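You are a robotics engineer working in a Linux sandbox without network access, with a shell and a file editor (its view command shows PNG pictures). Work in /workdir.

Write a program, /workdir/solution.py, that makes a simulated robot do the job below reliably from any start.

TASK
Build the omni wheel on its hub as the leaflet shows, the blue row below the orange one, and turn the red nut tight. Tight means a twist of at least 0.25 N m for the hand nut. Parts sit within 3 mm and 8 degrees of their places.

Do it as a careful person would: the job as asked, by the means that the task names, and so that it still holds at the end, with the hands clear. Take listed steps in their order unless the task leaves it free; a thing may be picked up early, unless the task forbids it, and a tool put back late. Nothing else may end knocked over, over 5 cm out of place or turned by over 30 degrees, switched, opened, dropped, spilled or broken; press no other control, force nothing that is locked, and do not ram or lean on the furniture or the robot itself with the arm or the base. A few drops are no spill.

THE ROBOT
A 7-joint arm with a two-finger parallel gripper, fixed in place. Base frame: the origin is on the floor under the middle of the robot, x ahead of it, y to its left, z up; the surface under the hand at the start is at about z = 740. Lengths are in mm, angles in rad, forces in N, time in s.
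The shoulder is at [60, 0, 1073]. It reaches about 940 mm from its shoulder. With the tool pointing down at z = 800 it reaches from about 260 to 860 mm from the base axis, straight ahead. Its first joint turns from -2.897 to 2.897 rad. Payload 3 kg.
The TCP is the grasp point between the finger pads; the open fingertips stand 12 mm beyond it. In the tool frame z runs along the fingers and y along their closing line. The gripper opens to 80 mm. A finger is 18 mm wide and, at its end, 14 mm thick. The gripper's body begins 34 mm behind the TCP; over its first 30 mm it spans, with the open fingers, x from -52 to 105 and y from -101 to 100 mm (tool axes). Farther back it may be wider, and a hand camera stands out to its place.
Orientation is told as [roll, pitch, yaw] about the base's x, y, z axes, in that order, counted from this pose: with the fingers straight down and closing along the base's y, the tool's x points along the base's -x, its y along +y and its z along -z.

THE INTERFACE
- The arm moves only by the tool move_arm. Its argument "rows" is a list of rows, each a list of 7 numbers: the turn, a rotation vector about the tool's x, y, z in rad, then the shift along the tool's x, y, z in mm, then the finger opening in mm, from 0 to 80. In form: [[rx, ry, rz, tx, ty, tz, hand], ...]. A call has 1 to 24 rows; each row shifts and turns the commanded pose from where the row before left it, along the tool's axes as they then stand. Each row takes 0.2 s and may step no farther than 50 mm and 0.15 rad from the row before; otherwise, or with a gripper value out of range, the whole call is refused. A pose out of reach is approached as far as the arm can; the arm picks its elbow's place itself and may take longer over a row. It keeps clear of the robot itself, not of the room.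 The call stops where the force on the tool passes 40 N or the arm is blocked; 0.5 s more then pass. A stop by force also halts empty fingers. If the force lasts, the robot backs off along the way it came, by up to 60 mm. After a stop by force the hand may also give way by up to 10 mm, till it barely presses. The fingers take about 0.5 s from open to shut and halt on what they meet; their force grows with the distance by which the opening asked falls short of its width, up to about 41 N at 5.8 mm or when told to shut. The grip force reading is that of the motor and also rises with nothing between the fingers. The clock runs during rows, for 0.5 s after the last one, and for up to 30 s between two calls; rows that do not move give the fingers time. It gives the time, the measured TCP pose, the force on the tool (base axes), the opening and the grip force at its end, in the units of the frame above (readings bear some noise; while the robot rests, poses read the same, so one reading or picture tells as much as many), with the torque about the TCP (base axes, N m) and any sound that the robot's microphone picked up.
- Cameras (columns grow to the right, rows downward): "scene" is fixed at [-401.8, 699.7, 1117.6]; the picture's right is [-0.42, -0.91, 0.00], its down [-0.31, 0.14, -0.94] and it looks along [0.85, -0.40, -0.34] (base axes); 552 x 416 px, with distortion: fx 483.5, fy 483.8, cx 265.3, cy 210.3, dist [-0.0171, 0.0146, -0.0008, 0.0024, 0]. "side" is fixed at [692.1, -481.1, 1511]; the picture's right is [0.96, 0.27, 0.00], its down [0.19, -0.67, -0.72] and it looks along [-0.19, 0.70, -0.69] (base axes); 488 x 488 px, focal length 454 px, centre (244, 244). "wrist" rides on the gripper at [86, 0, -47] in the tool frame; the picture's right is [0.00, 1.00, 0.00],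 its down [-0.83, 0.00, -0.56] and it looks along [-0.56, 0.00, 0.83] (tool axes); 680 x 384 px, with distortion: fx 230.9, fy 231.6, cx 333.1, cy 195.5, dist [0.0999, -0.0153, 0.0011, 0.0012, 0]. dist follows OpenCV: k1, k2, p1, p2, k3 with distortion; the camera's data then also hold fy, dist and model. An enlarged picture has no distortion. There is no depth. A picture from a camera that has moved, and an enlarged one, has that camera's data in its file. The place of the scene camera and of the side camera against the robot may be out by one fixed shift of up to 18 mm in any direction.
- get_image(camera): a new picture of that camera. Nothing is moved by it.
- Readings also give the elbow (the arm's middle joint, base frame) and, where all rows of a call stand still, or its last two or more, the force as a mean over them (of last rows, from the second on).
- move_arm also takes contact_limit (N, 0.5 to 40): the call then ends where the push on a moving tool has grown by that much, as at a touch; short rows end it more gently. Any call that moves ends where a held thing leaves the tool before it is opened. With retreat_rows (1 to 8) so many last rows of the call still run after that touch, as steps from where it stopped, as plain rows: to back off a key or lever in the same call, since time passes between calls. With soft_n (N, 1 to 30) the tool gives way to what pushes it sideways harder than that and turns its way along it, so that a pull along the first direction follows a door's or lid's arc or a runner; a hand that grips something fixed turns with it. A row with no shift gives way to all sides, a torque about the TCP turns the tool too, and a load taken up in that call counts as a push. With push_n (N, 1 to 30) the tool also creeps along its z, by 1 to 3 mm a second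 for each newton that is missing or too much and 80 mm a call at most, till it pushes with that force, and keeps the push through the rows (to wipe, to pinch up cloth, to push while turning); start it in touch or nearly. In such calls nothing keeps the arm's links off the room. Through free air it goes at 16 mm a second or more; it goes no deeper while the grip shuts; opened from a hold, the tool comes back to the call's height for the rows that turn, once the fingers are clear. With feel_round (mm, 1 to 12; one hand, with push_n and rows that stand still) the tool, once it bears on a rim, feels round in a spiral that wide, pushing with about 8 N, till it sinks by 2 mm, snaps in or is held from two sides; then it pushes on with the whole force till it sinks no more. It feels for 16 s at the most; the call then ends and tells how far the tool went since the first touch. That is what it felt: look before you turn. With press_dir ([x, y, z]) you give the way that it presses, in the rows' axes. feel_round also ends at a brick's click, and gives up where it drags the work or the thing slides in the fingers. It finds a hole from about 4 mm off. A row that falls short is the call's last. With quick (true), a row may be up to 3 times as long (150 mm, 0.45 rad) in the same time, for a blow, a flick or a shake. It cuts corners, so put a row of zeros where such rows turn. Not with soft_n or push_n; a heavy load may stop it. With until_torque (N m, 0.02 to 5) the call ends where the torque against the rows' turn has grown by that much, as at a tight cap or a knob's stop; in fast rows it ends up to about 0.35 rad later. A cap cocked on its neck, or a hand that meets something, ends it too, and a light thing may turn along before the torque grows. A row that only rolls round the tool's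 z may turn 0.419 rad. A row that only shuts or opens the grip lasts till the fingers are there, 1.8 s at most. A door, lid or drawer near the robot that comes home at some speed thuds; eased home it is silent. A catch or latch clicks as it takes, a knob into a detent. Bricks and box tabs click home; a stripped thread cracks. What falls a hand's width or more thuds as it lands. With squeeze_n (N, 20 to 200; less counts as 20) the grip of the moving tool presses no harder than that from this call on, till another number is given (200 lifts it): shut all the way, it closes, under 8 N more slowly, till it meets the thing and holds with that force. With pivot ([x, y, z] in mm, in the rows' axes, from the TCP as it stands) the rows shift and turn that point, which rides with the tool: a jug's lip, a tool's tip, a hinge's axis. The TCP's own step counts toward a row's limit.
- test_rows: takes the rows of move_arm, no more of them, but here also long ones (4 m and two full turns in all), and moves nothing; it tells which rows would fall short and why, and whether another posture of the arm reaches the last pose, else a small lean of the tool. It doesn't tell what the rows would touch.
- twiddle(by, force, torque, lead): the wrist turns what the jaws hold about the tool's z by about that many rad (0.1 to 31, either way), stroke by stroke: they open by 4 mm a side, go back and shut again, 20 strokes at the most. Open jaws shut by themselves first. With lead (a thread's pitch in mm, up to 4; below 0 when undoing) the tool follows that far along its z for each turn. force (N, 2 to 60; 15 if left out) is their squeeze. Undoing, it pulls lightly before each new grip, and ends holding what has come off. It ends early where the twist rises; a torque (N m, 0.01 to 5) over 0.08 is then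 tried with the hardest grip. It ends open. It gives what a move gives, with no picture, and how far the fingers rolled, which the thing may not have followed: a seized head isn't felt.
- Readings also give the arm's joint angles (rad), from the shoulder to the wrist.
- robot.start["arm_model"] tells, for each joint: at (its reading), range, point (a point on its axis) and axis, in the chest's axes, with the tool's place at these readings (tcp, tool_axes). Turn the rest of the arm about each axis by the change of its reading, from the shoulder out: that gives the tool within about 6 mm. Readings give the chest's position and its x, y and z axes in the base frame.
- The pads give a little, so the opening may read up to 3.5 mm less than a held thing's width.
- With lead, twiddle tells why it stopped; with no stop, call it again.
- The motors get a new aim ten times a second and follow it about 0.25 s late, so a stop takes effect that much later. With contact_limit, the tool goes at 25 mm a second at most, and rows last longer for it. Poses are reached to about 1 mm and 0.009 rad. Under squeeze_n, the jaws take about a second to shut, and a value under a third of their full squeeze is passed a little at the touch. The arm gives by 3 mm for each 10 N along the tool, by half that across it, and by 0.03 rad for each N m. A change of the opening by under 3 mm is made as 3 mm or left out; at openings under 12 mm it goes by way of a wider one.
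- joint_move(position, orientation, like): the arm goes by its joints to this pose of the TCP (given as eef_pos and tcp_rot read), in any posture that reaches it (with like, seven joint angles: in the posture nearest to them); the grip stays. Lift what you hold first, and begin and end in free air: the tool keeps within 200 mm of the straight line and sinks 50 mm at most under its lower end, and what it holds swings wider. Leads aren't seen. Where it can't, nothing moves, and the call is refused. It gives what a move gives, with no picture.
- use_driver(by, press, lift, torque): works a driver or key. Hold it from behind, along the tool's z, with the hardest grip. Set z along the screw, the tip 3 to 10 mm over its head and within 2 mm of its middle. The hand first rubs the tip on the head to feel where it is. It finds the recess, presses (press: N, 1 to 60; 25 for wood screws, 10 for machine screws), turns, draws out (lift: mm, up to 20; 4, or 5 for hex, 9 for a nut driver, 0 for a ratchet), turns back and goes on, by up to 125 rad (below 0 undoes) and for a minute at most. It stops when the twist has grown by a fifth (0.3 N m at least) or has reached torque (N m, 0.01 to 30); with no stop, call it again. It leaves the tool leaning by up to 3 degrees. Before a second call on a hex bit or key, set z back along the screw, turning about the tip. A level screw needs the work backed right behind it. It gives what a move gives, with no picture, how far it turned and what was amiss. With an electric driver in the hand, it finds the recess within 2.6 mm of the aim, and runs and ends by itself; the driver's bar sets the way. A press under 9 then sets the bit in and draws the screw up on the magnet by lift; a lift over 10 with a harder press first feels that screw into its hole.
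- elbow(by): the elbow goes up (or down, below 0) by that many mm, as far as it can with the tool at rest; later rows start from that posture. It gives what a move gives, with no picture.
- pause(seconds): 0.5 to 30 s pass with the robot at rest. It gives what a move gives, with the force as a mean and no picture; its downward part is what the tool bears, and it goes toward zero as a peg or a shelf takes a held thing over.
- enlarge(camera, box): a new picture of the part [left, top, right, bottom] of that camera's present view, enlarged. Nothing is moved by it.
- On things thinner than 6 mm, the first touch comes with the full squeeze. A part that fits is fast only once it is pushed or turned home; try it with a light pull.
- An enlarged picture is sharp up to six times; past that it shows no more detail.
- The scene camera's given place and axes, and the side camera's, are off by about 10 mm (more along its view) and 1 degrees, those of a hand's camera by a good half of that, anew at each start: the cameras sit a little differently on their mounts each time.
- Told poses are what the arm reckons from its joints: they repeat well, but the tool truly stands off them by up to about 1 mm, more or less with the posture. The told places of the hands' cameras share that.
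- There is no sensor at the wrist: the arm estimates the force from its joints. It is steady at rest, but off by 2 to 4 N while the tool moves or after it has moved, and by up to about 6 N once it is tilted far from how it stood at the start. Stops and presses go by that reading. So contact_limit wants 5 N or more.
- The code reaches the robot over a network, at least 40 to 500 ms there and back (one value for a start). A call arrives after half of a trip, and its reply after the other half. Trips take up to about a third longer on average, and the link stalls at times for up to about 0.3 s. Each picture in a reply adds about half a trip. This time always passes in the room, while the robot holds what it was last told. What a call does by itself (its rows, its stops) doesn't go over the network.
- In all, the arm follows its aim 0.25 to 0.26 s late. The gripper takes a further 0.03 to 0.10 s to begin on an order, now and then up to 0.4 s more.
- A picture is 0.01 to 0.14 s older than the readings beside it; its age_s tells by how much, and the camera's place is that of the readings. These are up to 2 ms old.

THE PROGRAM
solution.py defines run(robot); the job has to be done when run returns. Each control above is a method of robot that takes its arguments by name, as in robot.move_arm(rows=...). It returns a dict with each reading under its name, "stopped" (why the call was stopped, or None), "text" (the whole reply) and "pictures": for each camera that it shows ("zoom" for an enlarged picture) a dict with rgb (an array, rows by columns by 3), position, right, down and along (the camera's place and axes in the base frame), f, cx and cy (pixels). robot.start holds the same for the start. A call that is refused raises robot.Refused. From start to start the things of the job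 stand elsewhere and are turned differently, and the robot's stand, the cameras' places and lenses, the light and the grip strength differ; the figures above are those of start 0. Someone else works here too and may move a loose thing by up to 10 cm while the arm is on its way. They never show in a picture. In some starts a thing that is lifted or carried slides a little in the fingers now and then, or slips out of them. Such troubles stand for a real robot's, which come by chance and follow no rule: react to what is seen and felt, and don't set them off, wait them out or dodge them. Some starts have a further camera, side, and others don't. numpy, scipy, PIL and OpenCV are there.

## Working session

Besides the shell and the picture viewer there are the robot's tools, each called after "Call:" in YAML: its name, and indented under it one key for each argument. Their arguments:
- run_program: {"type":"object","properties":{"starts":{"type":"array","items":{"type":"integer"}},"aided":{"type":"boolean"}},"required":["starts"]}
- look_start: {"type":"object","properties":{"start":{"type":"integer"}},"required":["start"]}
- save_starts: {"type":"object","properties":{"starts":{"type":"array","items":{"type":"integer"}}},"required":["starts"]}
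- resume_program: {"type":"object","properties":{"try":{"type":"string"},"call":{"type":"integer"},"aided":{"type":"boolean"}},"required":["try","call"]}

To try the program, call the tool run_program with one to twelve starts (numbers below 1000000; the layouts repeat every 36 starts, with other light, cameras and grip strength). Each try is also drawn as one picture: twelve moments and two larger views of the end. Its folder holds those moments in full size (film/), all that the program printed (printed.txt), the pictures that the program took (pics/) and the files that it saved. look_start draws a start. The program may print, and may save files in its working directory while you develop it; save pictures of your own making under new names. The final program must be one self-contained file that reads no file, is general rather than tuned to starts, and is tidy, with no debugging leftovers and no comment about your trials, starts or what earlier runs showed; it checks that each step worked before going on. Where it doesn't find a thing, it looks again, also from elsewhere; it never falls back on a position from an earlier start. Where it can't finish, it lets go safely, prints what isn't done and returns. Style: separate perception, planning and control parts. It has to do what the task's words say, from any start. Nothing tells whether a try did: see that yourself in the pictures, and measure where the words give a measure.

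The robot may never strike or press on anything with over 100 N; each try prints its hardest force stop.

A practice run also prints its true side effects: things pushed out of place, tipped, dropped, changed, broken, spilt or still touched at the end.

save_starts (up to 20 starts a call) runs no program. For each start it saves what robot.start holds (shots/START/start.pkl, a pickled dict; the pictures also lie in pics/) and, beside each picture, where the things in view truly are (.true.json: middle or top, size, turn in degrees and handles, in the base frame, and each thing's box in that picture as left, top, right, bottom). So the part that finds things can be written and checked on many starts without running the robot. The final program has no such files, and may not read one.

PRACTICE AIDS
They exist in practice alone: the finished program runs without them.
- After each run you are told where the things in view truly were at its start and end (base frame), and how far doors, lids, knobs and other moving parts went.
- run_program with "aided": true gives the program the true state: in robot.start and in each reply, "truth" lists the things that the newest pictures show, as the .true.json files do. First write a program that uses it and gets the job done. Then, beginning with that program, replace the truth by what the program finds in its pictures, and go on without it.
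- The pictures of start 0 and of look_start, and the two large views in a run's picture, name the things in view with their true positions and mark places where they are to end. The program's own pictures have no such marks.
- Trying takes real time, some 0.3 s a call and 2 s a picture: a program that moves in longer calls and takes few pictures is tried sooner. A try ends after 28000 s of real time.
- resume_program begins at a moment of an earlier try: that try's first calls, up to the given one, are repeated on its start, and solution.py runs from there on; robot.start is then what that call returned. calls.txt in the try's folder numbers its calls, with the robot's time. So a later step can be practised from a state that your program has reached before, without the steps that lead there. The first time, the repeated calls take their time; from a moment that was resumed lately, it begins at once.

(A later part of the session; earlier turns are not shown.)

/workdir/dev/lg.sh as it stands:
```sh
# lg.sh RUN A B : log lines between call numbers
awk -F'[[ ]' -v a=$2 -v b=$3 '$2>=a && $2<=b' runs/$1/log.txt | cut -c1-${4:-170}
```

Call:
run_program:
  starts: [324,325,326,327,328,329,330,331,332,333,334,335]

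```text
start 324: the program ran to its end; ended at 528 s after 412 calls; force stops 0; side effects: none; picture: runs/029_start324/film.png
truly, at the start (base frame, mm): slotted carrier middle [269.0, 333.0, 747.0], turned 56.0 degrees; wheel roller middle [589.0, 236.0, 751.0], turned 103.0 degrees; wheel roller middle [366.0, 241.0, 751.0], turned -105.0 degrees; wheel roller middle [602.0, 150.0, 755.0], turned -132.0 degrees; wheel roller middle [614.0, 421.0, 751.0], turned -173.0 degrees; wheel roller middle [899.0, 87.0, 751.0], turned -8.0 degrees; wheel roller middle [438.0, 225.0, 751.0], turned -134.0 degrees; plain cover middle [181.0, 559.0, 744.0], turned -69.0 degrees; slotted carrier middle [398.0, 482.0, 747.0], turned -46.0 degrees; wheel roller middle [372.0, 173.0, 751.0], turned -138.0 degrees; wheel roller middle [515.0, 26.0, 751.0], turned -65.0 degrees; wheel roller middle [632.0, -81.0, 751.0], turned 163.0 degrees; wheel roller middle [490.0, 83.0, 751.0], turned 33.0 degrees; wheel roller middle [808.0, 233.0, 751.0], turned 147.0 degrees; wheel roller middle [854.0, 13.0, 751.0], turned -89.0 degrees; plain cover middle [384.0, 723.0, 744.0], turned 144.0 degrees
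truly, at the end (base frame, mm): slotted carrier middle [506.0, 308.0, 781.0], turned 15.0 degrees; wheel roller middle [569.0, 325.0, 785.0], turned 105.0 degrees; wheel roller middle [443.0, 290.0, 785.0], turned -75.0 degrees; wheel roller middle [553.0, 262.0, 785.0], turned -135.0 degrees; wheel roller middle [459.0, 353.0, 785.0], turned -135.0 degrees; wheel roller middle [899.0, 87.0, 751.0], turned -8.0 degrees; wheel roller middle [522.0, 370.0, 785.0], turned -15.0 degrees; plain cover middle [503.0, 303.0, 834.0], turned -110.0 degrees; slotted carrier middle [398.0, 482.0, 747.0], turned -46.0 degrees; wheel roller middle [490.0, 244.0, 785.0], turned -15.0 degrees; wheel roller middle [515.0, 26.0, 751.0], turned -65.0 degrees; wheel roller middle [632.0, -81.0, 751.0], turned 163.0 degrees; wheel roller middle [490.0, 83.0, 751.0], turned 33.0 degrees; wheel roller middle [808.0, 233.0, 751.0], turned 147.0 degrees; wheel roller middle [854.0, 13.0, 751.0], turned -89.0 degrees; plain cover middle [384.0, 723.0, 744.0], turned 144.0 degrees
[99 161s] Trying again: a move was cut short (stopped in row 4: the held thing left the tool; the commanded pose is now the measured one).
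[324 411s] Trying again: a move was cut short (stopped in row 11: the held thing left the tool; the commanded pose is now the measured one).
[412 528s] Stopped at the blue cover: the part can't be found.

start 325: the program ran to its end; ended at 870 s after 557 calls; force stops 0; side effects: none; picture: runs/029_start325/film.png
truly, at the start (base frame, mm): slotted carrier middle [230.0, 380.0, 747.0], turned -47.0 degrees; wheel roller middle [345.0, 254.0, 751.0], turned 43.0 degrees; wheel roller middle [448.0, 253.0, 751.0], turned 33.0 degrees; wheel roller middle [835.0, 35.0, 751.0], turned -66.0 degrees; wheel roller middle [385.0, 200.0, 751.0], turned -168.0 degrees; wheel roller middle [367.0, 340.0, 751.0], turned -29.0 degrees; wheel roller middle [601.0, 332.0, 751.0], turned -130.0 degrees; plain cover middle [62.0, 618.0, 744.0], turned 162.0 degrees; slotted carrier middle [381.0, 526.0, 747.0], turned -32.0 degrees; wheel roller middle [405.0, 123.0, 751.0], turned -58.0 degrees; wheel roller middle [460.0, 158.0, 751.0], turned 92.0 degrees; wheel roller middle [787.0, 191.0, 751.0], turned -141.0 degrees; wheel roller middle [502.0, 445.0, 751.0], turned 38.0 degrees; wheel roller middle [663.0, 318.0, 751.0], turned -170.0 degrees; wheel roller middle [754.0, 285.0, 751.0], turned 83.0 degrees; plain cover middle [304.0, 760.0, 744.0], turned -7.0 degrees
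truly, at the end (base frame, mm): slotted carrier middle [470.0, 343.0, 781.0], turned -46.0 degrees; wheel roller middle [408.0, 327.0, 785.0], turned 104.0 degrees; wheel roller middle [408.0, 362.0, 808.0], turned 73.0 degrees; wheel roller middle [485.0, 280.0, 808.0], turned 13.0 degrees; wheel roller middle [453.0, 280.0, 785.0], turned 164.0 degrees; wheel roller middle [534.0, 360.0, 785.0], turned -76.0 degrees; wheel roller middle [425.0, 390.0, 785.0], turned -135.0 degrees; plain cover middle [470.0, 343.0, 792.0], turned 134.0 degrees; slotted carrier middle [470.0, 343.0, 804.0], turned -47.0 degrees; wheel roller middle [517.0, 388.0, 808.0], turned -47.0 degrees; wheel roller middle [515.0, 297.0, 785.0], turned 44.0 degrees; wheel roller middle [423.0, 299.0, 808.0], turned -47.0 degrees; wheel roller middle [488.0, 406.0, 785.0], turned -16.0 degrees; wheel roller middle [532.0, 324.0, 808.0], turned -107.0 degrees; wheel roller middle [456.0, 406.0, 808.0], turned -167.0 degrees; plain cover middle [470.0, 343.0, 815.0], turned -47.0 degrees
[557 870s] The wheel is built and its nut is tight.

start 326: the program ran to its end; ended at 1164 s after 928 calls; force stops 0; side effects: none; picture: runs/029_start326/film.png
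truly, at the start (base frame, mm): slotted carrier middle [215.0, 469.0, 747.0], turned -114.0 degrees; wheel roller middle [361.0, 284.0, 751.0], turned -165.0 degrees; wheel roller middle [529.0, 512.0, 751.0], turned 152.0 degrees; wheel roller middle [609.0, 71.0, 751.0], turned -169.0 degrees; wheel roller middle [498.0, 145.0, 751.0], turned 154.0 degrees; wheel roller middle [776.0, 82.0, 751.0], turned -180.0 degrees; wheel roller middle [533.0, 214.0, 755.0], turned 55.0 degrees; plain cover middle [34.0, 678.0, 744.0], turned -24.0 degrees; slotted carrier middle [351.0, 617.0, 747.0], turned -41.0 degrees; wheel roller middle [399.0, 379.0, 751.0], turned 149.0 degrees; wheel roller middle [695.0, 271.0, 755.0], turned 63.0 degrees; wheel roller middle [467.0, 231.0, 753.0], turned -131.0 degrees; wheel roller middle [784.0, 325.0, 751.0], turned 136.0 degrees; wheel roller middle [569.0, 118.0, 751.0], turned -102.0 degrees; wheel roller middle [410.0, 201.0, 751.0], turned 159.0 degrees; plain cover middle [199.0, 820.0, 744.0], turned -144.0 degrees
truly, at the end (base frame, mm): slotted carrier middle [435.0, 449.0, 781.0], turned -165.0 degrees; wheel roller middle [498.0, 465.0, 785.0], turned -76.0 degrees; wheel roller middle [481.0, 402.0, 785.0], turned 45.0 degrees; wheel roller middle [419.0, 512.0, 808.0], turned -167.0 degrees; wheel roller middle [372.0, 433.0, 785.0], turned 105.0 degrees; wheel roller middle [372.0, 467.0, 808.0], turned -106.0 degrees; wheel roller middle [451.0, 386.0, 808.0], turned -166.0 degrees; plain cover middle [435.0, 449.0, 792.0], turned -45.0 degrees; slotted carrier middle [435.0, 449.0, 804.0], turned -46.0 degrees; wheel roller middle [389.0, 495.0, 785.0], turned -135.0 degrees; wheel roller middle [498.0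, 432.0, 808.0], turned 74.0 degrees; wheel roller middle [389.0, 404.0, 808.0], turned -46.0 degrees; wheel roller middle [482.0, 494.0, 808.0], turned 134.0 degrees; wheel roller middle [418.0, 387.0, 785.0], turned -15.0 degrees; wheel roller middle [452.0, 512.0, 785.0], turned 164.0 degrees; plain cover middle [435.0, 450.0, 815.0], turned -106.0 degrees
 short (stopped in row 8: the held thing left the tool; the commanded pose is now the measured one).
[637 796s] Trying again: there is no clear way.
[648 808s] Trying again: there is no clear way.
[733 919s] Trying again: there is no clear way.
[744 931s] Trying again: there is no clear way.
[829 1039s] Trying again: there is no clear way.
[840 1051s] Trying again: there is no clear way.
[925 1162s] Trying again: there is no clear way.
[928 1164s] Stopped at the red nut: it went wrong too often.

start 327: the program ran to its end; ended at 985 s after 609 calls; force stops 0; side effects: none; picture: runs/029_start327/film.png
truly, at the start (base frame, mm): slotted carrier middle [328.0, 370.0, 747.0], turned 33.0 degrees; wheel roller middle [572.0, 241.0, 751.0], turned 161.0 degrees; wheel roller middle [648.0, 3.0, 751.0], turned -50.0 degrees; wheel roller middle [537.0, 87.0, 751.0], turned 177.0 degrees; wheel roller middle [581.0, 460.0, 751.0], turned 48.0 degrees; wheel roller middle [921.0, 135.0, 751.0], turned 59.0 degrees; wheel roller middle [690.0, 364.0, 751.0], turned -169.0 degrees; plain cover middle [165.0, 529.0, 744.0], turned -40.0 degrees; slotted carrier middle [475.0, 504.0, 747.0], turned -49.0 degrees; wheel roller middle [501.0, 178.0, 751.0], turned 171.0 degrees; wheel roller middle [819.0, 71.0, 751.0], turned -133.0 degrees; wheel roller middle [737.0, 314.0, 751.0],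 turned -52.0 degrees; wheel roller middle [636.0, 415.0, 751.0], turned 133.0 degrees; wheel roller middle [905.0, 211.0, 751.0], turned -155.0 degrees; wheel roller middle [454.0, 250.0, 751.0], turned 86.0 degrees; plain cover middle [370.0, 761.0, 744.0], turned 166.0 degrees
truly, at the end (base frame, mm): slotted carrier middle [541.0, 343.0, 781.0], turned 13.0 degrees; wheel roller middle [585.0, 390.0, 808.0], turned 137.0 degrees; wheel roller middle [523.0, 405.0, 808.0], turned 16.0 degrees; wheel roller middle [584.0, 295.0, 785.0], turned 43.0 degrees; wheel roller middle [604.0, 357.0, 785.0], turned 102.0 degrees; wheel roller middle [604.0, 328.0, 808.0], turned 76.0 degrees; wheel roller middle [497.0, 391.0, 785.0], turned -137.0 degrees; plain cover middle [541.0, 343.0, 792.0], turned -107.0 degrees; slotted carrier middle [541.0, 343.0, 804.0], turned -44.0 degrees; wheel roller middle [478.0, 328.0, 785.0], turned 103.0 degrees; wheel roller middle [478.0, 358.0, 808.0], turned -104.0 degrees; wheel roller middle [522.0, 280.0, 785.0], turned -17.0 degrees; wheel roller middle [497.0, 296.0, 808.0], turned 136.0 degrees; wheel roller middle [559.0, 281.0, 808.0], turned -163.0 degrees; wheel roller middle [560.0, 405.0, 785.0], turned 163.0 degrees; plain cover middle [541.0, 343.0, 815.0], turned 136.0 degrees
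[609 985s] The wheel is built and its nut is tight.

start 328: the program ran to its end; ended at 991 s after 732 calls; force stops 0; side effects: none; picture: runs/029_start328/film.png
truly, at the start (base frame, mm): slotted carrier middle [165.0, 424.0, 747.0], turned 149.0 degrees; wheel roller middle [363.0, 285.0, 751.0], turned 89.0 degrees; wheel roller middle [422.0, 140.0, 751.0], turned 165.0 degrees; wheel roller middle [772.0, 261.0, 751.0], turned 27.0 degrees; wheel roller middle [678.0, 100.0, 751.0], turned 9.0 degrees; wheel roller middle [555.0, -3.0, 751.0], turned 115.0 degrees; wheel roller middle [832.0, 169.0, 751.0], turned -56.0 degrees; plain cover middle [31.0, 638.0, 744.0], turned -35.0 degrees; slotted carrier middle [304.0, 580.0, 747.0], turned -65.0 degrees; wheel roller middle [484.0, 85.0, 751.0], turned -21.0 degrees; wheel roller middle [523.0, 427.0, 751.0], turned 158.0 degrees; wheel roller middle [599.0, 348.0, 751.0], turned 109.0 degrees; wheel roller middle [292.0, 245.0, 751.0], turned -76.0 degrees; wheel roller middle [474.0, 497.0, 751.0], turned -126.0 degrees; wheel roller middle [697.0, 281.0, 751.0], turned -143.0 degrees; plain cover middle [164.0, 810.0, 744.0], turned -45.0 degrees
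truly, at the end (base frame, mm): slotted carrier middle [400.0, 414.0, 781.0], turned 134.0 degrees; wheel roller middle [354.0, 460.0, 785.0], turned 44.0 degrees; wheel roller middle [445.0, 367.0, 785.0], turned 44.0 degrees; wheel roller middle [384.0, 476.0, 808.0], turned 13.0 degrees; wheel roller middle [337.0, 431.0, 808.0], turned 73.0 degrees; wheel roller middle [352.0, 368.0, 808.0], turned -47.0 degrees; wheel roller middle [415.0, 350.0, 808.0], turned -166.0 degrees; plain cover middle [400.0, 414.0, 792.0], turned -106.0 degrees; slotted carrier middle [399.0, 414.0, 804.0], turned -106.0 degrees; wheel roller middle [446.0, 459.0, 808.0], turned 134.0 degrees; wheel roller middle [417.0, 477.0, 785.0], turned 164.0 degrees; wheel roller middle [382.0, 351.0, 785.0], turned 164.0 degrees; wheel roller middle [337.0, 398.0, 785.0], turned -76.0 degrees; wheel roller middle [462.0, 429.0, 785.0], turned 104.0 degrees; wheel roller middle [461.0, 395.0, 808.0], turned -106.0 degrees; plain cover middle [399.0, 414.0, 815.0], turned -106.0 degrees
[97 148s] Trying again: a move was cut short (stopped in row 4: the held thing left the tool; the commanded pose is now the measured one).
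[326 410s] Trying again: the plate is caught on the hub.
[397 494s] Trying again: the plate is caught on the hub.
[456 562s] Trying again: a move was cut short (stopped in row 4: the held thing left the tool; the commanded pose is now the measured one).
[732 991s] The wheel is built and its nut is tight.

start 329: the program ran to its end; ended at 812 s after 528 calls; force stops 0; side effects: none; picture: runs/029_start329/film.png
truly, at the start (base frame, mm): slotted carrier middle [207.0, 327.0, 747.0], turned -94.0 degrees; wheel roller middle [336.0, 230.0, 751.0], turned 180.0 degrees; wheel roller middle [695.0, -154.0, 751.0], turned -71.0 degrees; wheel roller middle [619.0, 250.0, 751.0], turned 66.0 degrees; wheel roller middle [723.0, -9.0, 751.0], turned -161.0 degrees; wheel roller middle [508.0, -4.0, 751.0], turned 137.0 degrees; wheel roller middle [520.0, 247.0, 751.0], turned 49.0 degrees; plain cover middle [20.0, 468.0, 744.0], turned 30.0 degrees; slotted carrier middle [329.0, 482.0, 747.0], turned -50.0 degrees; wheel roller middle [427.0, 59.0, 751.0], turned -100.0 degrees; wheel roller middle [544.0, 365.0, 751.0], turned -149.0 degrees; wheel roller middle [317.0, 151.0, 751.0], turned -172.0 degrees; wheel roller middle [431.0, 180.0, 751.0], turned -87.0 degrees; wheel roller middle [484.0, 398.0, 751.0], turned 30.0 degrees; wheel roller middle [561.0, 300.0, 751.0], turned -27.0 degrees; plain cover middle [179.0, 649.0, 744.0], turned 140.0 degrees
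truly, at the end (base frame, mm): slotted carrier middle [435.0, 308.0, 781.0], turned -107.0 degrees; wheel roller middle [391.0, 356.0, 785.0], turned 43.0 degrees; wheel roller middle [497.0, 290.0, 808.0], turned 74.0 degrees; wheel roller middle [478.0, 260.0, 785.0], turned 43.0 degrees; wheel roller middle [449.0, 245.0, 808.0], turned -166.0 degrees; wheel roller middle [372.0, 325.0, 808.0], turned 74.0 degrees; wheel roller middle [388.0, 262.0, 808.0], turned 133.0 degrees; plain cover middle [435.0, 308.0, 792.0], turned -47.0 degrees; slotted carrier middle [435.0, 308.0, 804.0], turned -46.0 degrees; wheel roller middle [420.0, 371.0, 808.0], turned 14.0 degrees; wheel roller middle [453.0, 371.0, 785.0], turned 163.0 degrees; wheel roller middle [481.0, 353.0, 808.0], turned 133.0 degrees; wheel roller middle [416.0, 246.0, 785.0], turned -17.0 degrees; wheel roller middle [498.0, 323.0, 785.0], turned 103.0 degrees; wheel roller middle [372.0, 292.0, 785.0], turned -77.0 degrees; plain cover middle [435.0, 308.0, 815.0], turned 74.0 degrees
[528 812s] The wheel is built and its nut is tight.

start 330: the program ran to its end; ended at 1334 s after 1065 calls; force stops 0; side effects: none; picture: runs/029_start330/film.png
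truly, at the start (base frame, mm): slotted carrier middle [358.0, 482.0, 747.0], turned -52.0 degrees; wheel roller middle [845.0, 28.0, 751.0], turned 84.0 degrees; wheel roller middle [581.0, 520.0, 751.0], turned 7.0 degrees; wheel roller middle [741.0, 419.0, 751.0], turned 58.0 degrees; wheel roller middle [507.0, 239.0, 751.0], turned 85.0 degrees; wheel roller middle [655.0, 358.0, 751.0], turned 10.0 degrees; wheel roller middle [675.0, 38.0, 751.0], turned 54.0 degrees; plain cover middle [174.0, 677.0, 744.0], turned -155.0 degrees; slotted carrier middle [471.0, 634.0, 747.0], turned -39.0 degrees; wheel roller middle [354.0, 308.0, 751.0], turned -45.0 degrees; wheel roller middle [534.0, 300.0, 751.0], turned -62.0 degrees; wheel roller middle [644.0, 543.0, 751.0], turned 117.0 degrees; wheel roller middle [767.0, 88.0, 751.0], turned -126.0 degrees; wheel roller middle [738.0, -13.0, 751.0], turned 5.0 degrees; wheel roller middle [842.0, 277.0, 751.0], turned -28.0 degrees; plain cover middle [299.0, 825.0, 744.0], turned -135.0 degrees
truly, at the end (base frame, mm): slotted carrier middle [541.0, 414.0, 781.0], turned -45.0 degrees; wheel roller middle [559.0, 351.0, 808.0], turned -164.0 degrees; wheel roller middle [586.0, 368.0, 785.0], turned -135.0 degrees; wheel roller middle [478.0, 397.0, 785.0], turned 105.0 degrees; wheel roller middle [494.0, 460.0, 785.0], turned 45.0 degrees; wheel roller middle [558.0, 477.0, 785.0], turned -15.0 degrees; wheel roller middle [478.0, 430.0, 808.0], turned 75.0 degrees; plain cover middle [541.0, 414.0, 792.0], turned -165.0 degrees; slotted carrier middle [541.0, 414.0, 804.0], turned -44.0 degrees; wheel roller middle [525.0, 352.0, 785.0], turned -15.0 degrees; wheel roller middle [603.0, 430.0, 785.0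], turned -75.0 degrees; wheel roller middle [524.0, 477.0, 808.0], turned -164.0 degrees; wheel roller middle [588.0, 344.0, 751.0], turned -153.0 degrees; wheel roller middle [495.0, 367.0, 808.0], turned 136.0 degrees; wheel roller middle [586.0, 460.0, 808.0], turned -44.0 degrees; plain cover middle [299.0, 825.0, 744.0], turned -135.0 degrees
rying again: there is no clear way.
[683 826s] Trying again: there is no clear way.
[765 929s] Trying again: there is no clear way.
[782 958s] Trying again: there is no clear way.
[864 1064s] Trying again: there is no clear way.
[881 1093s] Trying again: there is no clear way.
[963 1198s] Trying again: there is no clear way.
[980 1227s] Trying again: there is no clear way.
[1062 1332s] Trying again: there is no clear way.
[1065 1334s] Stopped at the orange row's rollers: it went wrong too often.

start 331: the program ran to its end; ended at 835 s after 634 calls; force stops 0; side effects: none; picture: runs/029_start331/film.png
truly, at the start (base frame, mm): slotted carrier middle [512.0, 235.0, 747.0], turned -145.0 degrees; wheel roller middle [807.0, -188.0, 751.0], turned -177.0 degrees; wheel roller middle [640.0, -506.0, 751.0], turned -4.0 degrees; wheel roller middle [549.0, -104.0, 751.0], turned 41.0 degrees; wheel roller middle [488.0, -369.0, 751.0], turned 106.0 degrees; wheel roller middle [495.0, -285.0, 751.0], turned 110.0 degrees; wheel roller middle [677.0, -420.0, 751.0], turned -98.0 degrees; plain cover middle [599.0, 475.0, 744.0], turned -73.0 degrees; slotted carrier middle [743.0, 205.0, 747.0], turned -73.0 degrees; wheel roller middle [770.0, 57.0, 751.0], turned -19.0 degrees; wheel roller middle [565.0, 38.0, 751.0], turned -27.0 degrees; wheel roller middle [818.0, -6.0, 751.0], turned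 -81.0 degrees; wheel roller middle [493.0, -143.0, 751.0], turned -81.0 degrees; wheel roller middle [727.0, -176.0, 755.0], turned -172.0 degrees; wheel roller middle [808.0, -107.0, 751.0], turned -130.0 degrees; plain cover middle [793.0, 426.0, 744.0], turned -85.0 degrees
truly, at the end (base frame, mm): slotted carrier middle [675.0, 10.0, 781.0], turned -151.0 degrees; wheel roller middle [674.0, -54.0, 785.0], turned 179.0 degrees; wheel roller middle [640.0, -45.0, 808.0], turned -32.0 degrees; wheel roller middle [619.0, 43.0, 785.0], turned 59.0 degrees; wheel roller middle [710.0, 65.0, 808.0], turned 148.0 degrees; wheel roller middle [740.0, 8.0, 808.0], turned 88.0 degrees; wheel roller middle [645.0, 67.0, 808.0], turned 28.0 degrees; plain cover middle [675.0, 10.0, 792.0], turned -91.0 degrees; slotted carrier middle [675.0, 10.0, 804.0], turned -92.0 degrees; wheel roller middle [731.0, -23.0, 785.0], turned 59.0 degrees; wheel roller middle [676.0, 76.0, 785.0], turned -1.0 degrees; wheel roller middle [610.0, 12.0, 808.0], turned -92.0 degrees; wheel roller middle [618.0, -21.0, 785.0], turned -62.0 degrees; wheel roller middle [705.0, -47.0, 808.0], turned -152.0 degrees; wheel roller middle [732.0, 41.0, 785.0], turned 119.0 degrees; plain cover middle [675.0, 10.0, 815.0], turned -92.0 degrees
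[634 835s] The wheel is built and its nut is tight.

start 332: the program ran to its end; ended at 789 s after 583 calls; force stops 0; side effects: none; picture: runs/029_start332/film.png
truly, at the start (base frame, mm): slotted carrier middle [273.0, 435.0, 747.0], turned 129.0 degrees; wheel roller middle [565.0, 387.0, 751.0], turned 26.0 degrees; wheel roller middle [494.0, 144.0, 751.0], turned 59.0 degrees; wheel roller middle [438.0, 220.0, 751.0], turned -27.0 degrees; wheel roller middle [817.0, 273.0, 751.0], turned 112.0 degrees; wheel roller middle [563.0, 78.0, 751.0], turned 59.0 degrees; wheel roller middle [728.0, 103.0, 751.0], turned 78.0 degrees; plain cover middle [116.0, 600.0, 744.0], turned -38.0 degrees; slotted carrier middle [367.0, 612.0, 747.0], turned -57.0 degrees; wheel roller middle [503.0, 500.0, 751.0], turned 161.0 degrees; wheel roller middle [482.0, 275.0, 751.0], turned -38.0 degrees; wheel roller middle [622.0, 15.0, 751.0], turned -52.0 degrees; wheel roller middle [598.0, 482.0, 751.0], turned -147.0 degrees; wheel roller middle [378.0, 313.0, 751.0], turned -110.0 degrees; wheel roller middle [830.0, 176.0, 751.0], turned 34.0 degrees; plain cover middle [205.0, 793.0, 744.0], turned 145.0 degrees
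truly, at the end (base frame, mm): slotted carrier middle [470.0, 414.0, 781.0], turned 134.0 degrees; wheel roller middle [407.0, 398.0, 785.0], turned -76.0 degrees; wheel roller middle [514.0, 366.0, 785.0], turned 44.0 degrees; wheel roller middle [452.0, 352.0, 785.0], turned -16.0 degrees; wheel roller middle [408.0, 431.0, 808.0], turned -107.0 degrees; wheel roller middle [454.0, 477.0, 808.0], turned 14.0 degrees; wheel roller middle [423.0, 369.0, 808.0], turned 133.0 degrees; plain cover middle [470.0, 414.0, 792.0], turned -106.0 degrees; slotted carrier middle [470.0, 414.0, 804.0], turned -47.0 degrees; wheel roller middle [517.0, 459.0, 808.0], turned 133.0 degrees; wheel roller middle [489.0, 476.0, 785.0], turned -16.0 degrees; wheel roller middle [484.0, 351.0, 808.0], turned 14.0 degrees; wheel roller middle [425.0, 461.0, 785.0], turned -137.0 degrees; wheel roller middle [533.0, 429.0, 785.0], turned -76.0 degrees; wheel roller middle [532.0, 395.0, 808.0], turned 73.0 degrees; plain cover middle [470.0, 414.0, 815.0], turned 133.0 degrees
[583 789s] The wheel is built and its nut is tight.

start 333: the program ran to its end; ended at 771 s after 573 calls; force stops 0; side effects: none; picture: runs/029_start333/film.png
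truly, at the start (base frame, mm): slotted carrier middle [244.0, 364.0, 747.0], turned 132.0 degrees; wheel roller middle [395.0, 290.0, 751.0], turned -102.0 degrees; wheel roller middle [540.0, 386.0, 751.0], turned -56.0 degrees; wheel roller middle [682.0, 347.0, 751.0], turned 174.0 degrees; wheel roller middle [795.0, 309.0, 751.0], turned 54.0 degrees; wheel roller middle [460.0, 102.0, 751.0], turned -58.0 degrees; wheel roller middle [525.0, 156.0, 751.0], turned 177.0 degrees; plain cover middle [98.0, 514.0, 744.0], turned 18.0 degrees; slotted carrier middle [398.0, 489.0, 747.0], turned -10.0 degrees; wheel roller middle [355.0, 203.0, 751.0], turned 111.0 degrees; wheel roller middle [713.0, 259.0, 751.0], turned 73.0 degrees; wheel roller middle [583.0, 106.0, 755.0], turned 49.0 degrees; wheel roller middle [515.0, 46.0, 751.0], turned -87.0 degrees; wheel roller middle [849.0, 220.0, 751.0], turned -42.0 degrees; wheel roller middle [709.0, -83.0, 751.0], turned -128.0 degrees; plain cover middle [240.0, 694.0, 744.0], turned -18.0 degrees
truly, at the end (base frame, mm): slotted carrier middle [506.0, 308.0, 781.0], turned 73.0 degrees; wheel roller middle [491.0, 371.0, 808.0], turned -167.0 degrees; wheel roller middle [487.0, 246.0, 785.0], turned -17.0 degrees; wheel roller middle [568.0, 323.0, 785.0], turned -76.0 degrees; wheel roller middle [553.0, 352.0, 808.0], turned 133.0 degrees; wheel roller middle [461.0, 356.0, 785.0], turned 44.0 degrees; wheel roller middle [550.0, 261.0, 785.0], turned -137.0 degrees; plain cover middle [506.0, 308.0, 792.0], turned -47.0 degrees; slotted carrier middle [506.0, 308.0, 804.0], turned -47.0 degrees; wheel roller middle [524.0, 370.0, 785.0], turned 163.0 degrees; wheel roller middle [442.0, 293.0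, 785.0], turned 104.0 degrees; wheel roller middle [520.0, 245.0, 808.0], turned 13.0 degrees; wheel roller middle [567.0, 289.0, 808.0], turned -107.0 degrees; wheel roller middle [444.0, 327.0, 808.0], turned 73.0 degrees; wheel roller middle [459.0, 264.0, 808.0], turned -47.0 degrees; plain cover middle [506.0, 308.0, 815.0], turned -47.0 degrees
[96 150s] Trying again: a move was cut short (stopped in row 9: the held thing left the tool; the commanded pose is now the measured one).
[573 771s] The wheel is built and its nut is tight.

start 334: the program ran to its end; ended at 1076 s after 618 calls; force stops 0; side effects: none; picture: runs/029_start334/film.png
truly, at the start (base frame, mm): slotted carrier middle [345.0, 260.0, 747.0], turned -117.0 degrees; wheel roller middle [610.0, 358.0, 751.0], turned 130.0 degrees; wheel roller middle [730.0, 263.0, 751.0], turned -155.0 degrees; wheel roller middle [501.0, 54.0, 751.0], turned -175.0 degrees; wheel roller middle [655.0, 83.0, 755.0], turned 11.0 degrees; wheel roller middle [425.0, 135.0, 751.0], turned -24.0 degrees; wheel roller middle [677.0, -20.0, 751.0], turned 135.0 degrees; plain cover middle [188.0, 582.0, 744.0], turned -137.0 degrees; slotted carrier middle [398.0, 495.0, 747.0], turned -62.0 degrees; wheel roller middle [857.0, 262.0, 751.0], turned -36.0 degrees; wheel roller middle [576.0, 429.0, 751.0], turned 19.0 degrees; wheel roller middle [516.0, 240.0, 751.0], turned 25.0 degrees; wheel roller middle [866.0, 48.0, 751.0], turned 59.0 degrees; wheel roller middle [659.0, 192.0, 755.0], turned -132.0 degrees; wheel roller middle [598.0, -53.0, 751.0], turned -32.0 degrees; plain cover middle [362.0, 744.0, 744.0], turned 44.0 degrees
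truly, at the end (base frame, mm): slotted carrier middle [470.0, 343.0, 781.0], turned -107.0 degrees; wheel roller middle [488.0, 406.0, 785.0], turned 163.0 degrees; wheel roller middle [452.0, 281.0, 785.0], turned 163.0 degrees; wheel roller middle [514.0, 296.0, 785.0], turned -137.0 degrees; wheel roller middle [485.0, 280.0, 808.0], turned 13.0 degrees; wheel roller middle [426.0, 390.0, 785.0], turned 43.0 degrees; wheel roller middle [455.0, 406.0, 808.0], turned -167.0 degrees; plain cover middle [470.0, 343.0, 792.0], turned -167.0 degrees; slotted carrier middle [470.0, 343.0, 804.0], turned -47.0 degrees; wheel roller middle [532.0, 325.0, 808.0], turned -106.0 degrees; wheel roller middle [533.0, 358.0, 785.0], turned 103.0 degrees; wheel roller middle [407.0, 328.0, 785.0], turned -77.0 degrees; wheel roller middle [408.0, 362.0, 808.0], turned 74.0 degrees; wheel roller middle [423.0, 299.0, 808.0], turned -47.0 degrees; wheel roller middle [517.0, 388.0, 808.0], turned -47.0 degrees; plain cover middle [470.0, 343.0, 815.0], turned 13.0 degrees
[618 1076s] The wheel is built and its nut is tight.

start 335: the program ran to its end; ended at 1243 s after 839 calls; force stops 0; side effects: none; picture: runs/029_start335/film.png
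truly, at the start (base frame, mm): slotted carrier middle [504.0, -16.0, 747.0], turned 96.0 degrees; wheel roller middle [885.0, -329.0, 751.0], turned 90.0 degrees; wheel roller middle [432.0, -353.0, 751.0], turned 108.0 degrees; wheel roller middle [738.0, -216.0, 751.0], turned 22.0 degrees; wheel roller middle [717.0, -30.0, 751.0], turned -110.0 degrees; wheel roller middle [559.0, -522.0, 751.0], turned 20.0 degrees; wheel roller middle [717.0, -363.0, 751.0], turned -165.0 degrees; plain cover middle [528.0, 388.0, 744.0], turned -23.0 degrees; slotted carrier middle [712.0, 184.0, 747.0], turned -92.0 degrees; wheel roller middle [626.0, -117.0, 752.0], turned -111.0 degrees; wheel roller middle [506.0, -216.0, 755.0], turned 47.0 degrees; wheel roller middle [708.0, -442.0, 751.0], turned -115.0 degrees; wheel roller middle [636.0, -458.0, 751.0], turned -137.0 degrees; wheel roller middle [745.0, -98.0, 751.0], turned 18.0 degrees; wheel roller middle [437.0, -239.0, 751.0], turned -1.0 degrees; plain cover middle [746.0, 397.0, 744.0], turned 149.0 degrees
truly, at the end (base frame, mm): slotted carrier middle [625.0, -40.0, 781.0], turned 89.0 degrees; wheel roller middle [656.0, -96.0, 808.0], turned 28.0 degrees; wheel roller middle [659.0, 16.0, 808.0], turned 149.0 degrees; wheel roller middle [569.0, -72.0, 785.0], turned -61.0 degrees; wheel roller middle [626.0, 25.0, 785.0], turned -1.0 degrees; wheel roller middle [590.0, -95.0, 808.0], turned -32.0 degrees; wheel roller middle [689.0, -42.0, 808.0], turned -91.0 degrees; plain cover middle [625.0, -40.0, 792.0], turned -91.0 degrees; slotted carrier middle [625.0, -40.0, 804.0], turned -92.0 degrees; wheel roller middle [569.0, -7.0, 785.0], turned -121.0 degrees; wheel roller middle [624.0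, -104.0, 785.0], turned -1.0 degrees; wheel roller middle [594.0, 17.0, 808.0], turned -152.0 degrees; wheel roller middle [560.0, -38.0, 808.0], turned -92.0 degrees; wheel roller middle [681.0, -8.0, 785.0], turned 119.0 degrees; wheel roller middle [681.0, -72.0, 785.0], turned 59.0 degrees; plain cover middle [625.0, -40.0, 815.0], turned 88.0 degrees
[467 604s] Trying again: there is no clear way.
[484 632s] Trying again: there is no clear way.
[584 778s] Trying again: there is no clear way.
[601 805s] Trying again: there is no clear way.
[701 953s] Trying again: there is no clear way.
[839 1243s] The wheel is built and its nut is tight.
```

```bash
cd /workdir; sh dev/lg.sh 029_start324 312 412 150 | grep -v "^$" | head -30; echo ======; grep -n "Trying\|STEP 8" runs/029_start326/log.txt | cut -c1-90 | head -5; sh dev/lg.sh 029_start326 535 650 170 | head -40
```

```text
[315 398s]  measured blueCover [181.1 559.3 740.4] yaw 51.7 tilt 0.1 q 0.90
[319 403s]   feel short 0.8 [181.1 559.8 755.5] [-1.4, 0.4, -0.4]
[321 406s]  picked final=True gap 57.0 open 74 tilt 0 hand [ 0.   0.  14.5] yaw -150
[322 406s]   held [-0.  -0.3 15. ] moved [-0.6 -0.3 -0.2] turn [-0.2 -0.4 -0.7] q 0.84
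[324 411s]   stop: stopped in row 11: the held thing left the tool; the commanded pose is now the measured on [505.5, 309.4, 875.7] [-1.4, 1.3, -0.1] 
[324 411s] Trying again: a move was cut short (stopped in row 11: the held thing left the tool; the commanded pose is now the measured one).
[334 419s] ONHUB blueCover [505.8 307.8 780. ] yaw 75.7 tilt 0.1 q 0.21 dz -8.1 dyaw -0.1
[412 528s] Stopped at the blue cover: the part can't be found.
[412 528s] Not done: the blue cover, the orange carrier, the orange row's rollers, the orange cover, the red nut.
[412 528s] cpu 92
======
195:[523 662s] Trying again: a move was cut short (stopped in row 4: the held thing left t
237:[611 766s] STEP 8 the red nut cpu 99
243:[624 783s] Trying again: a move was cut short (stopped in row 8: the held thing left t
245:[637 796s] Trying again: there is no clear way.
247:[648 808s] Trying again: there is no clear way.
[540 685s]  measured roller [277.2 459.9 752.2] yaw 137.3 tilt 2.0 q 0.91
[543 689s]   feel short 0.1 [277.  460.1 758.2] [0.5, 0.3, 1.4]
[545 692s]  picked final=True gap 20.2 open 34 tilt 2 hand [0. 0. 6.] yaw -0
[546 692s]   held [-0.2 -0.   6.2] moved [-0.  -0.   0.2] turn [0.  0.9 0. ] q 0.92
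[549 697s]   held [-0.1 -0.   6.1] moved [ 0.1 -0.  -0.1] turn [-0.  -0.  -0.2] q 0.75
[549 697s]   carrier [435.  449.2 798.7] 44.41 q 0.85
[554 702s]   in dz -0.2 q 0.83 kin [-0.5 -0.6  6.2]
[555 704s]   feel short 0.3 [498.  431.2 818.6] [1.0, 0.3, 0.7]
[557 706s]  released roller [498.1 431.4 812.5] yaw -105.4 tilt 0.4 q 0.00
[558 706s]   carrier [435.  449.1 798.5] 44.24 q 0.90
[564 712s] ONHUB orangeCarrier [435.1 449.2 798.4] yaw 44.2 tilt 0.1 q 0.81 dz 0.2 dyaw -0.0
[564 712s] SEAT 0 True off [-0.5 -0.  -0. ] axle -0.3 q 0.73
[564 712s] SEAT 1 True off [-0.3 -0.3 -0. ] axle -0.7 q 0.80
[564 712s] SEAT 2 True off [ 0.6 -0.5 -0. ] axle 0.0 q 0.68
[564 712s] SEAT 3 True off [-0.3  0.1 -0. ] axle -0.3 q 0.53
[564 712s] SEAT 4 True off [-0.2 -0.5 -0. ] axle 0.1 q 0.50
[564 712s] SEAT 5 True off [ 0.5  0.1 -0. ] axle 0.2 q 0.77
[564 712s] strays 
[564 712s] STEP 7 the orange cover cpu 97
[570 720s]  measured orangeCover [199.3 820.5 741.4] yaw 5.8 tilt 0.1 q 0.86
[572 724s]   feel short 1.1 [200.  820.6 759.2] [-0.2, -1.4, 1.3]
[574 727s]  picked final=False gap 57.1 open 74 tilt 22 hand [ 0.  0. 17.] yaw -90
[577 732s]   feel short 0.4 [199.5 699.2 759.3] [0.2, 0.3, 0.9]
[579 734s]  released orangeCover [199.7 699.1 741.6] yaw 45.1 tilt 0.3 q 0.00
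[588 740s]  measured orangeCover [199.4 699.4 741.1] yaw 45.1 tilt 0.0 q 0.76
[590 744s]   feel short 0.6 [199.5 699.5 755. ] [-0.2, 0.4, 0.0]
[592 747s]  picked final=True gap 57.4 open 74 tilt 0 hand [ 0.   0.  14.5] yaw -90
[593 747s]   held [ 0.2 -0.1 14. ] moved [ 0.1 -0.1  0. ] turn [-0.1 -0.2  0.3] q 0.64
[596 750s]   held [ 0.2 -0.  14. ] moved [-0.  0. -0.] turn [0.  0.1 0. ] q 0.71
[599 755s]   feel short 0.7 [435.  448.6 834.8] [-0.7, -0.3, 0.4]
[603 759s]   feel short 0.6 [435.1 449.5 826.2] [2.1, -0.5, 1.0]
[605 762s]  released orangeCover [435.3 449.4 812.2] yaw 44.4 tilt 0.3 q 0.00
[611 766s] ONHUB orangeCover [435.  449.7 812.1] yaw 44.4 tilt 0.2 q 0.90 dz 0.3 dyaw 0.3
[611 766s] STEP 8 the red nut cpu 99
[617 773s]  measured nut [726.3 159.1 741.3] yaw 16.7 tilt 0.1 q 0.85
[619 777s]   feel short 0.9 [725.7 159.6 756.3] [0.2, -0.5, 1.4]
[621 780s]  picked final=True gap 42.3 open 57 tilt 0 hand [ 0.   0.  15.5] yaw -135
[622 780s]   held [-0.4 -0.  14.9] moved [-0.4 -0.   0.1] turn [-0.  -0.6 -0.1] q 0.54
[624 783s]   stop: stopped in row 8: the held thing left the tool; the commanded pose is now the measured one [520.3, 362.1, 857.3] [1.2, -0.7, -0.1] 0.0
[624 783s] Trying again: a move was cut short (stopped in row 8: the held thing left the tool; the commanded pose is now the measured one).
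```

```bash
cd /workdir && wc -l dev/src/*.py && grep -n "^def \|^class \|^    def " dev/src/3_planning.py dev/src/4_control.py dev/src/5_job.py
```

```text
   355 dev/src/1_model.py
   772 dev/src/2_perception.py
   470 dev/src/3_planning.py
   144 dev/src/4_control.py
   680 dev/src/5_job.py
  2421 total
dev/src/3_planning.py:12:def box_skin(low, high, spacing):
dev/src/3_planning.py:19:def finger_skin(opening):
dev/src/3_planning.py:32:class Posture:
dev/src/3_planning.py:40:    def behind(cls, tool):
dev/src/3_planning.py:56:    def strain(self):
dev/src/3_planning.py:64:def strain(tool):
dev/src/3_planning.py:68:class Room:
dev/src/3_planning.py:71:    def __init__(self, scene, without=None, extra=()):
dev/src/3_planning.py:79:    def clearance(self, points, enough):
dev/src/3_planning.py:89:    def hides(self, eye, point):
dev/src/3_planning.py:94:    def slack(self, tool, opening, load=None, enough=3.0):
dev/src/3_planning.py:108:def wheel_room(scene, height=45.0):
dev/src/3_planning.py:113:def cheapest_first(options, extra_cost):
dev/src/3_planning.py:126:def by_cost(options):
dev/src/3_planning.py:130:def tightness(slack):
dev/src/3_planning.py:134:def turning(tool, present):
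dev/src/3_planning.py:142:class Grasp:
dev/src/3_planning.py:150:    def fits(self, gap):
dev/src/3_planning.py:157:def leaning(centre, yaw, pitch=0.0, roll=0.0):
dev/src/3_planning.py:161:def roller_grasps():
dev/src/3_planning.py:183:def plate_grasps(shape):
dev/src/3_planning.py:197:def nut_grasps():
dev/src/3_planning.py:205:def grasps_of(shape):
dev/src/3_planning.py:210:def plan_lift(scene, room, thing):
dev/src/3_planning.py:221:def grasp_cost(room, thing, grasp, lift):
dev/src/3_planning.py:234:def plan_grasps(scene, thing, present, extra=(), final_only=False):
dev/src/3_planning.py:242:    def extra_cost(grasp):
dev/src/3_planning.py:250:def is_handy(scene, thing, present, extra=()):
dev/src/3_planning.py:257:def plan_set_downs(scene, held, present, opening):
dev/src/3_planning.py:277:    def extra_cost(pose):
dev/src/3_planning.py:289:def plan_seatings(scene, seat, held, present):
dev/src/3_planning.py:293:    def extra_cost(turn):
dev/src/3_planning.py:304:def plan_threadings(scene, place, held, present):
dev/src/3_planning.py:309:    def extra_cost(pose):
dev/src/3_planning.py:317:def lowest_over_hub(scene, tool):
dev/src/3_planning.py:327:def at_ease(tool):
dev/src/3_planning.py:339:def bearing(point):
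dev/src/3_planning.py:343:def looking_at(mount, point, axes, distance):
dev/src/3_planning.py:349:def plan_looks(scene, mount, point, distance, like):
dev/src/3_planning.py:357:    def extra_cost(tool):
dev/src/3_planning.py:368:def survey_poses(table, bearings):
dev/src/3_planning.py:374:def plan_calibration(scene, plates, high, low):
dev/src/3_planning.py:376:    def preference(plate):
dev/src/3_planning.py:390:def plan_search(scene, near):
dev/src/3_planning.py:407:def between(a, b, step, turn):
dev/src/3_planning.py:415:def sweep(a, b):
dev/src/3_planning.py:430:def tool_by_joints(start, angles):
dev/src/3_planning.py:440:def plan_unwinding(scene, start, angles, opening, load):
dev/src/3_planning.py:454:def plan_route(scene, start, goal, opening, load=None):
dev/src/4_control.py:7:class Mishap(Exception):
dev/src/4_control.py:11:class GiveUp(Exception):
dev/src/4_control.py:15:class Arm:
dev/src/4_control.py:18:    def __init__(self, robot):
dev/src/4_control.py:24:    def pose(self):
dev/src/4_control.py:29:    def gap(self):
dev/src/4_control.py:33:    def torque(self):
dev/src/4_control.py:38:    def is_contorted(self):
dev/src/4_control.py:43:    def _rows(self, poses):
dev/src/4_control.py:47:    def _track(self, aim):
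dev/src/4_control.py:54:    def can_follow(self, waypoints):
dev/src/4_control.py:60:    def follow(self, waypoints, step=48.0, **options):
dev/src/4_control.py:74:    def move(self, *waypoints, step=48.0):
dev/src/4_control.py:79:    def settle(self, pose, leeway=0.7):
dev/src/4_control.py:87:    def swing(self, path):
dev/src/4_control.py:97:    def feel(self, pose, force=8.0):
dev/src/4_control.py:102:    def press(self, force):
dev/src/4_control.py:112:    def feel_round(self, width, force):
dev/src/4_control.py:118:    def fingers(self, opening):
dev/src/4_control.py:122:    def spin(self, turn, torque):
dev/src/4_control.py:128:    def twist(self, turn, torque):
dev/src/4_control.py:134:    def look(self):
dev/src/4_control.py:138:    def zoom(self, points):
dev/src/5_job.py:10:def surround(thing, margin):
dev/src/5_job.py:16:class Bench:
dev/src/5_job.py:19:    def __init__(self, arm):
dev/src/5_job.py:28:    def way_to(self, goal, opening=None):
dev/src/5_job.py:34:    def go_to_first(self, options, pose_of=lambda option: option, opening_of=lambda option: None):
dev/src/5_job.py:47:    def unwind(self):
dev/src/5_job.py:60:    def go_and_face(self, point, distance, like=None):
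dev/src/5_job.py:64:    def observe(self, point, distance=230.0, like=None):
dev/src/5_job.py:73:    def survey(self):
dev/src/5_job.py:91:    def overlook(self):
dev/src/5_job.py:112:    def calibrate_on(self, plates, high, low):
dev/src/5_job.py:132:    def feel_table(self, plate):
dev/src/5_job.py:144:    def find_hub(self):
dev/src/5_job.py:166:    def lying(self, shape):
dev/src/5_job.py:169:    def search(self, is_done, near):
dev/src/5_job.py:182:    def pick(self, thing):
dev/src/5_job.py:219:    def measure(self, thing, views):
dev/src/5_job.py:230:    def check_grip(self):
dev/src/5_job.py:234:    def look_at_held(self, also=()):
dev/src/5_job.py:245:    def carried(self):
dev/src/5_job.py:249:    def release(self, spare):
dev/src/5_job.py:257:    def set_down(self):
dev/src/5_job.py:275:    def back_off(self):
dev/src/5_job.py:288:    def recover(self):
dev/src/5_job.py:303:    def promising(self, shape):
dev/src/5_job.py:310:    def fetch(self, shape):
dev/src/5_job.py:326:    def let_go(self):
dev/src/5_job.py:333:def gripped(thing, grasp, tool):
dev/src/5_job.py:339:def in_hand(shape, pose):
dev/src/5_job.py:344:class Assembly:
dev/src/5_job.py:347:    def __init__(self, bench):
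dev/src/5_job.py:353:    def retry(self, step, *arguments, tries=8):
dev/src/5_job.py:362:    def take_stock(self):
dev/src/5_job.py:377:    def has_all_parts(self):
dev/src/5_job.py:381:    def clear_hub(self):
dev/src/5_job.py:402:    def stack_top(self):
dev/src/5_job.py:407:    def place_for(self, shape):
dev/src/5_job.py:415:    def hover(self, place):
dev/src/5_job.py:426:    def thread(self, shape, rim, depth=None):
dev/src/5_job.py:452:    def sight_on_hub(self, shape, place):
dev/src/5_job.py:468:    def see_home(self, shape, place):
dev/src/5_job.py:477:    def mount_plate(self, shape):
dev/src/5_job.py:494:    def press_home(self, plate, force):
dev/src/5_job.py:505:    def bare_carrier(self, view, roller=None):
dev/src/5_job.py:509:    def remeasure(self, view):
dev/src/5_job.py:517:    def lower_roller(self, slot, shift):
dev/src/5_job.py:542:    def mount_roller(self, slot):
dev/src/5_job.py:557:    def check_row(self):
dev/src/5_job.py:571:    def inspect_row(self):
dev/src/5_job.py:589:    def fill_row(self):
dev/src/5_job.py:600:    def mount_row(self):
dev/src/5_job.py:606:    def straddle_nut(self, nut):
dev/src/5_job.py:617:    def run_down(self, nut):
dev/src/5_job.py:626:    def tighten(self, nut):
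dev/src/5_job.py:637:    def see_nut(self):
dev/src/5_job.py:643:    def mount_nut(self):
dev/src/5_job.py:653:    def steps(self):
dev/src/5_job.py:668:def run(robot):
```

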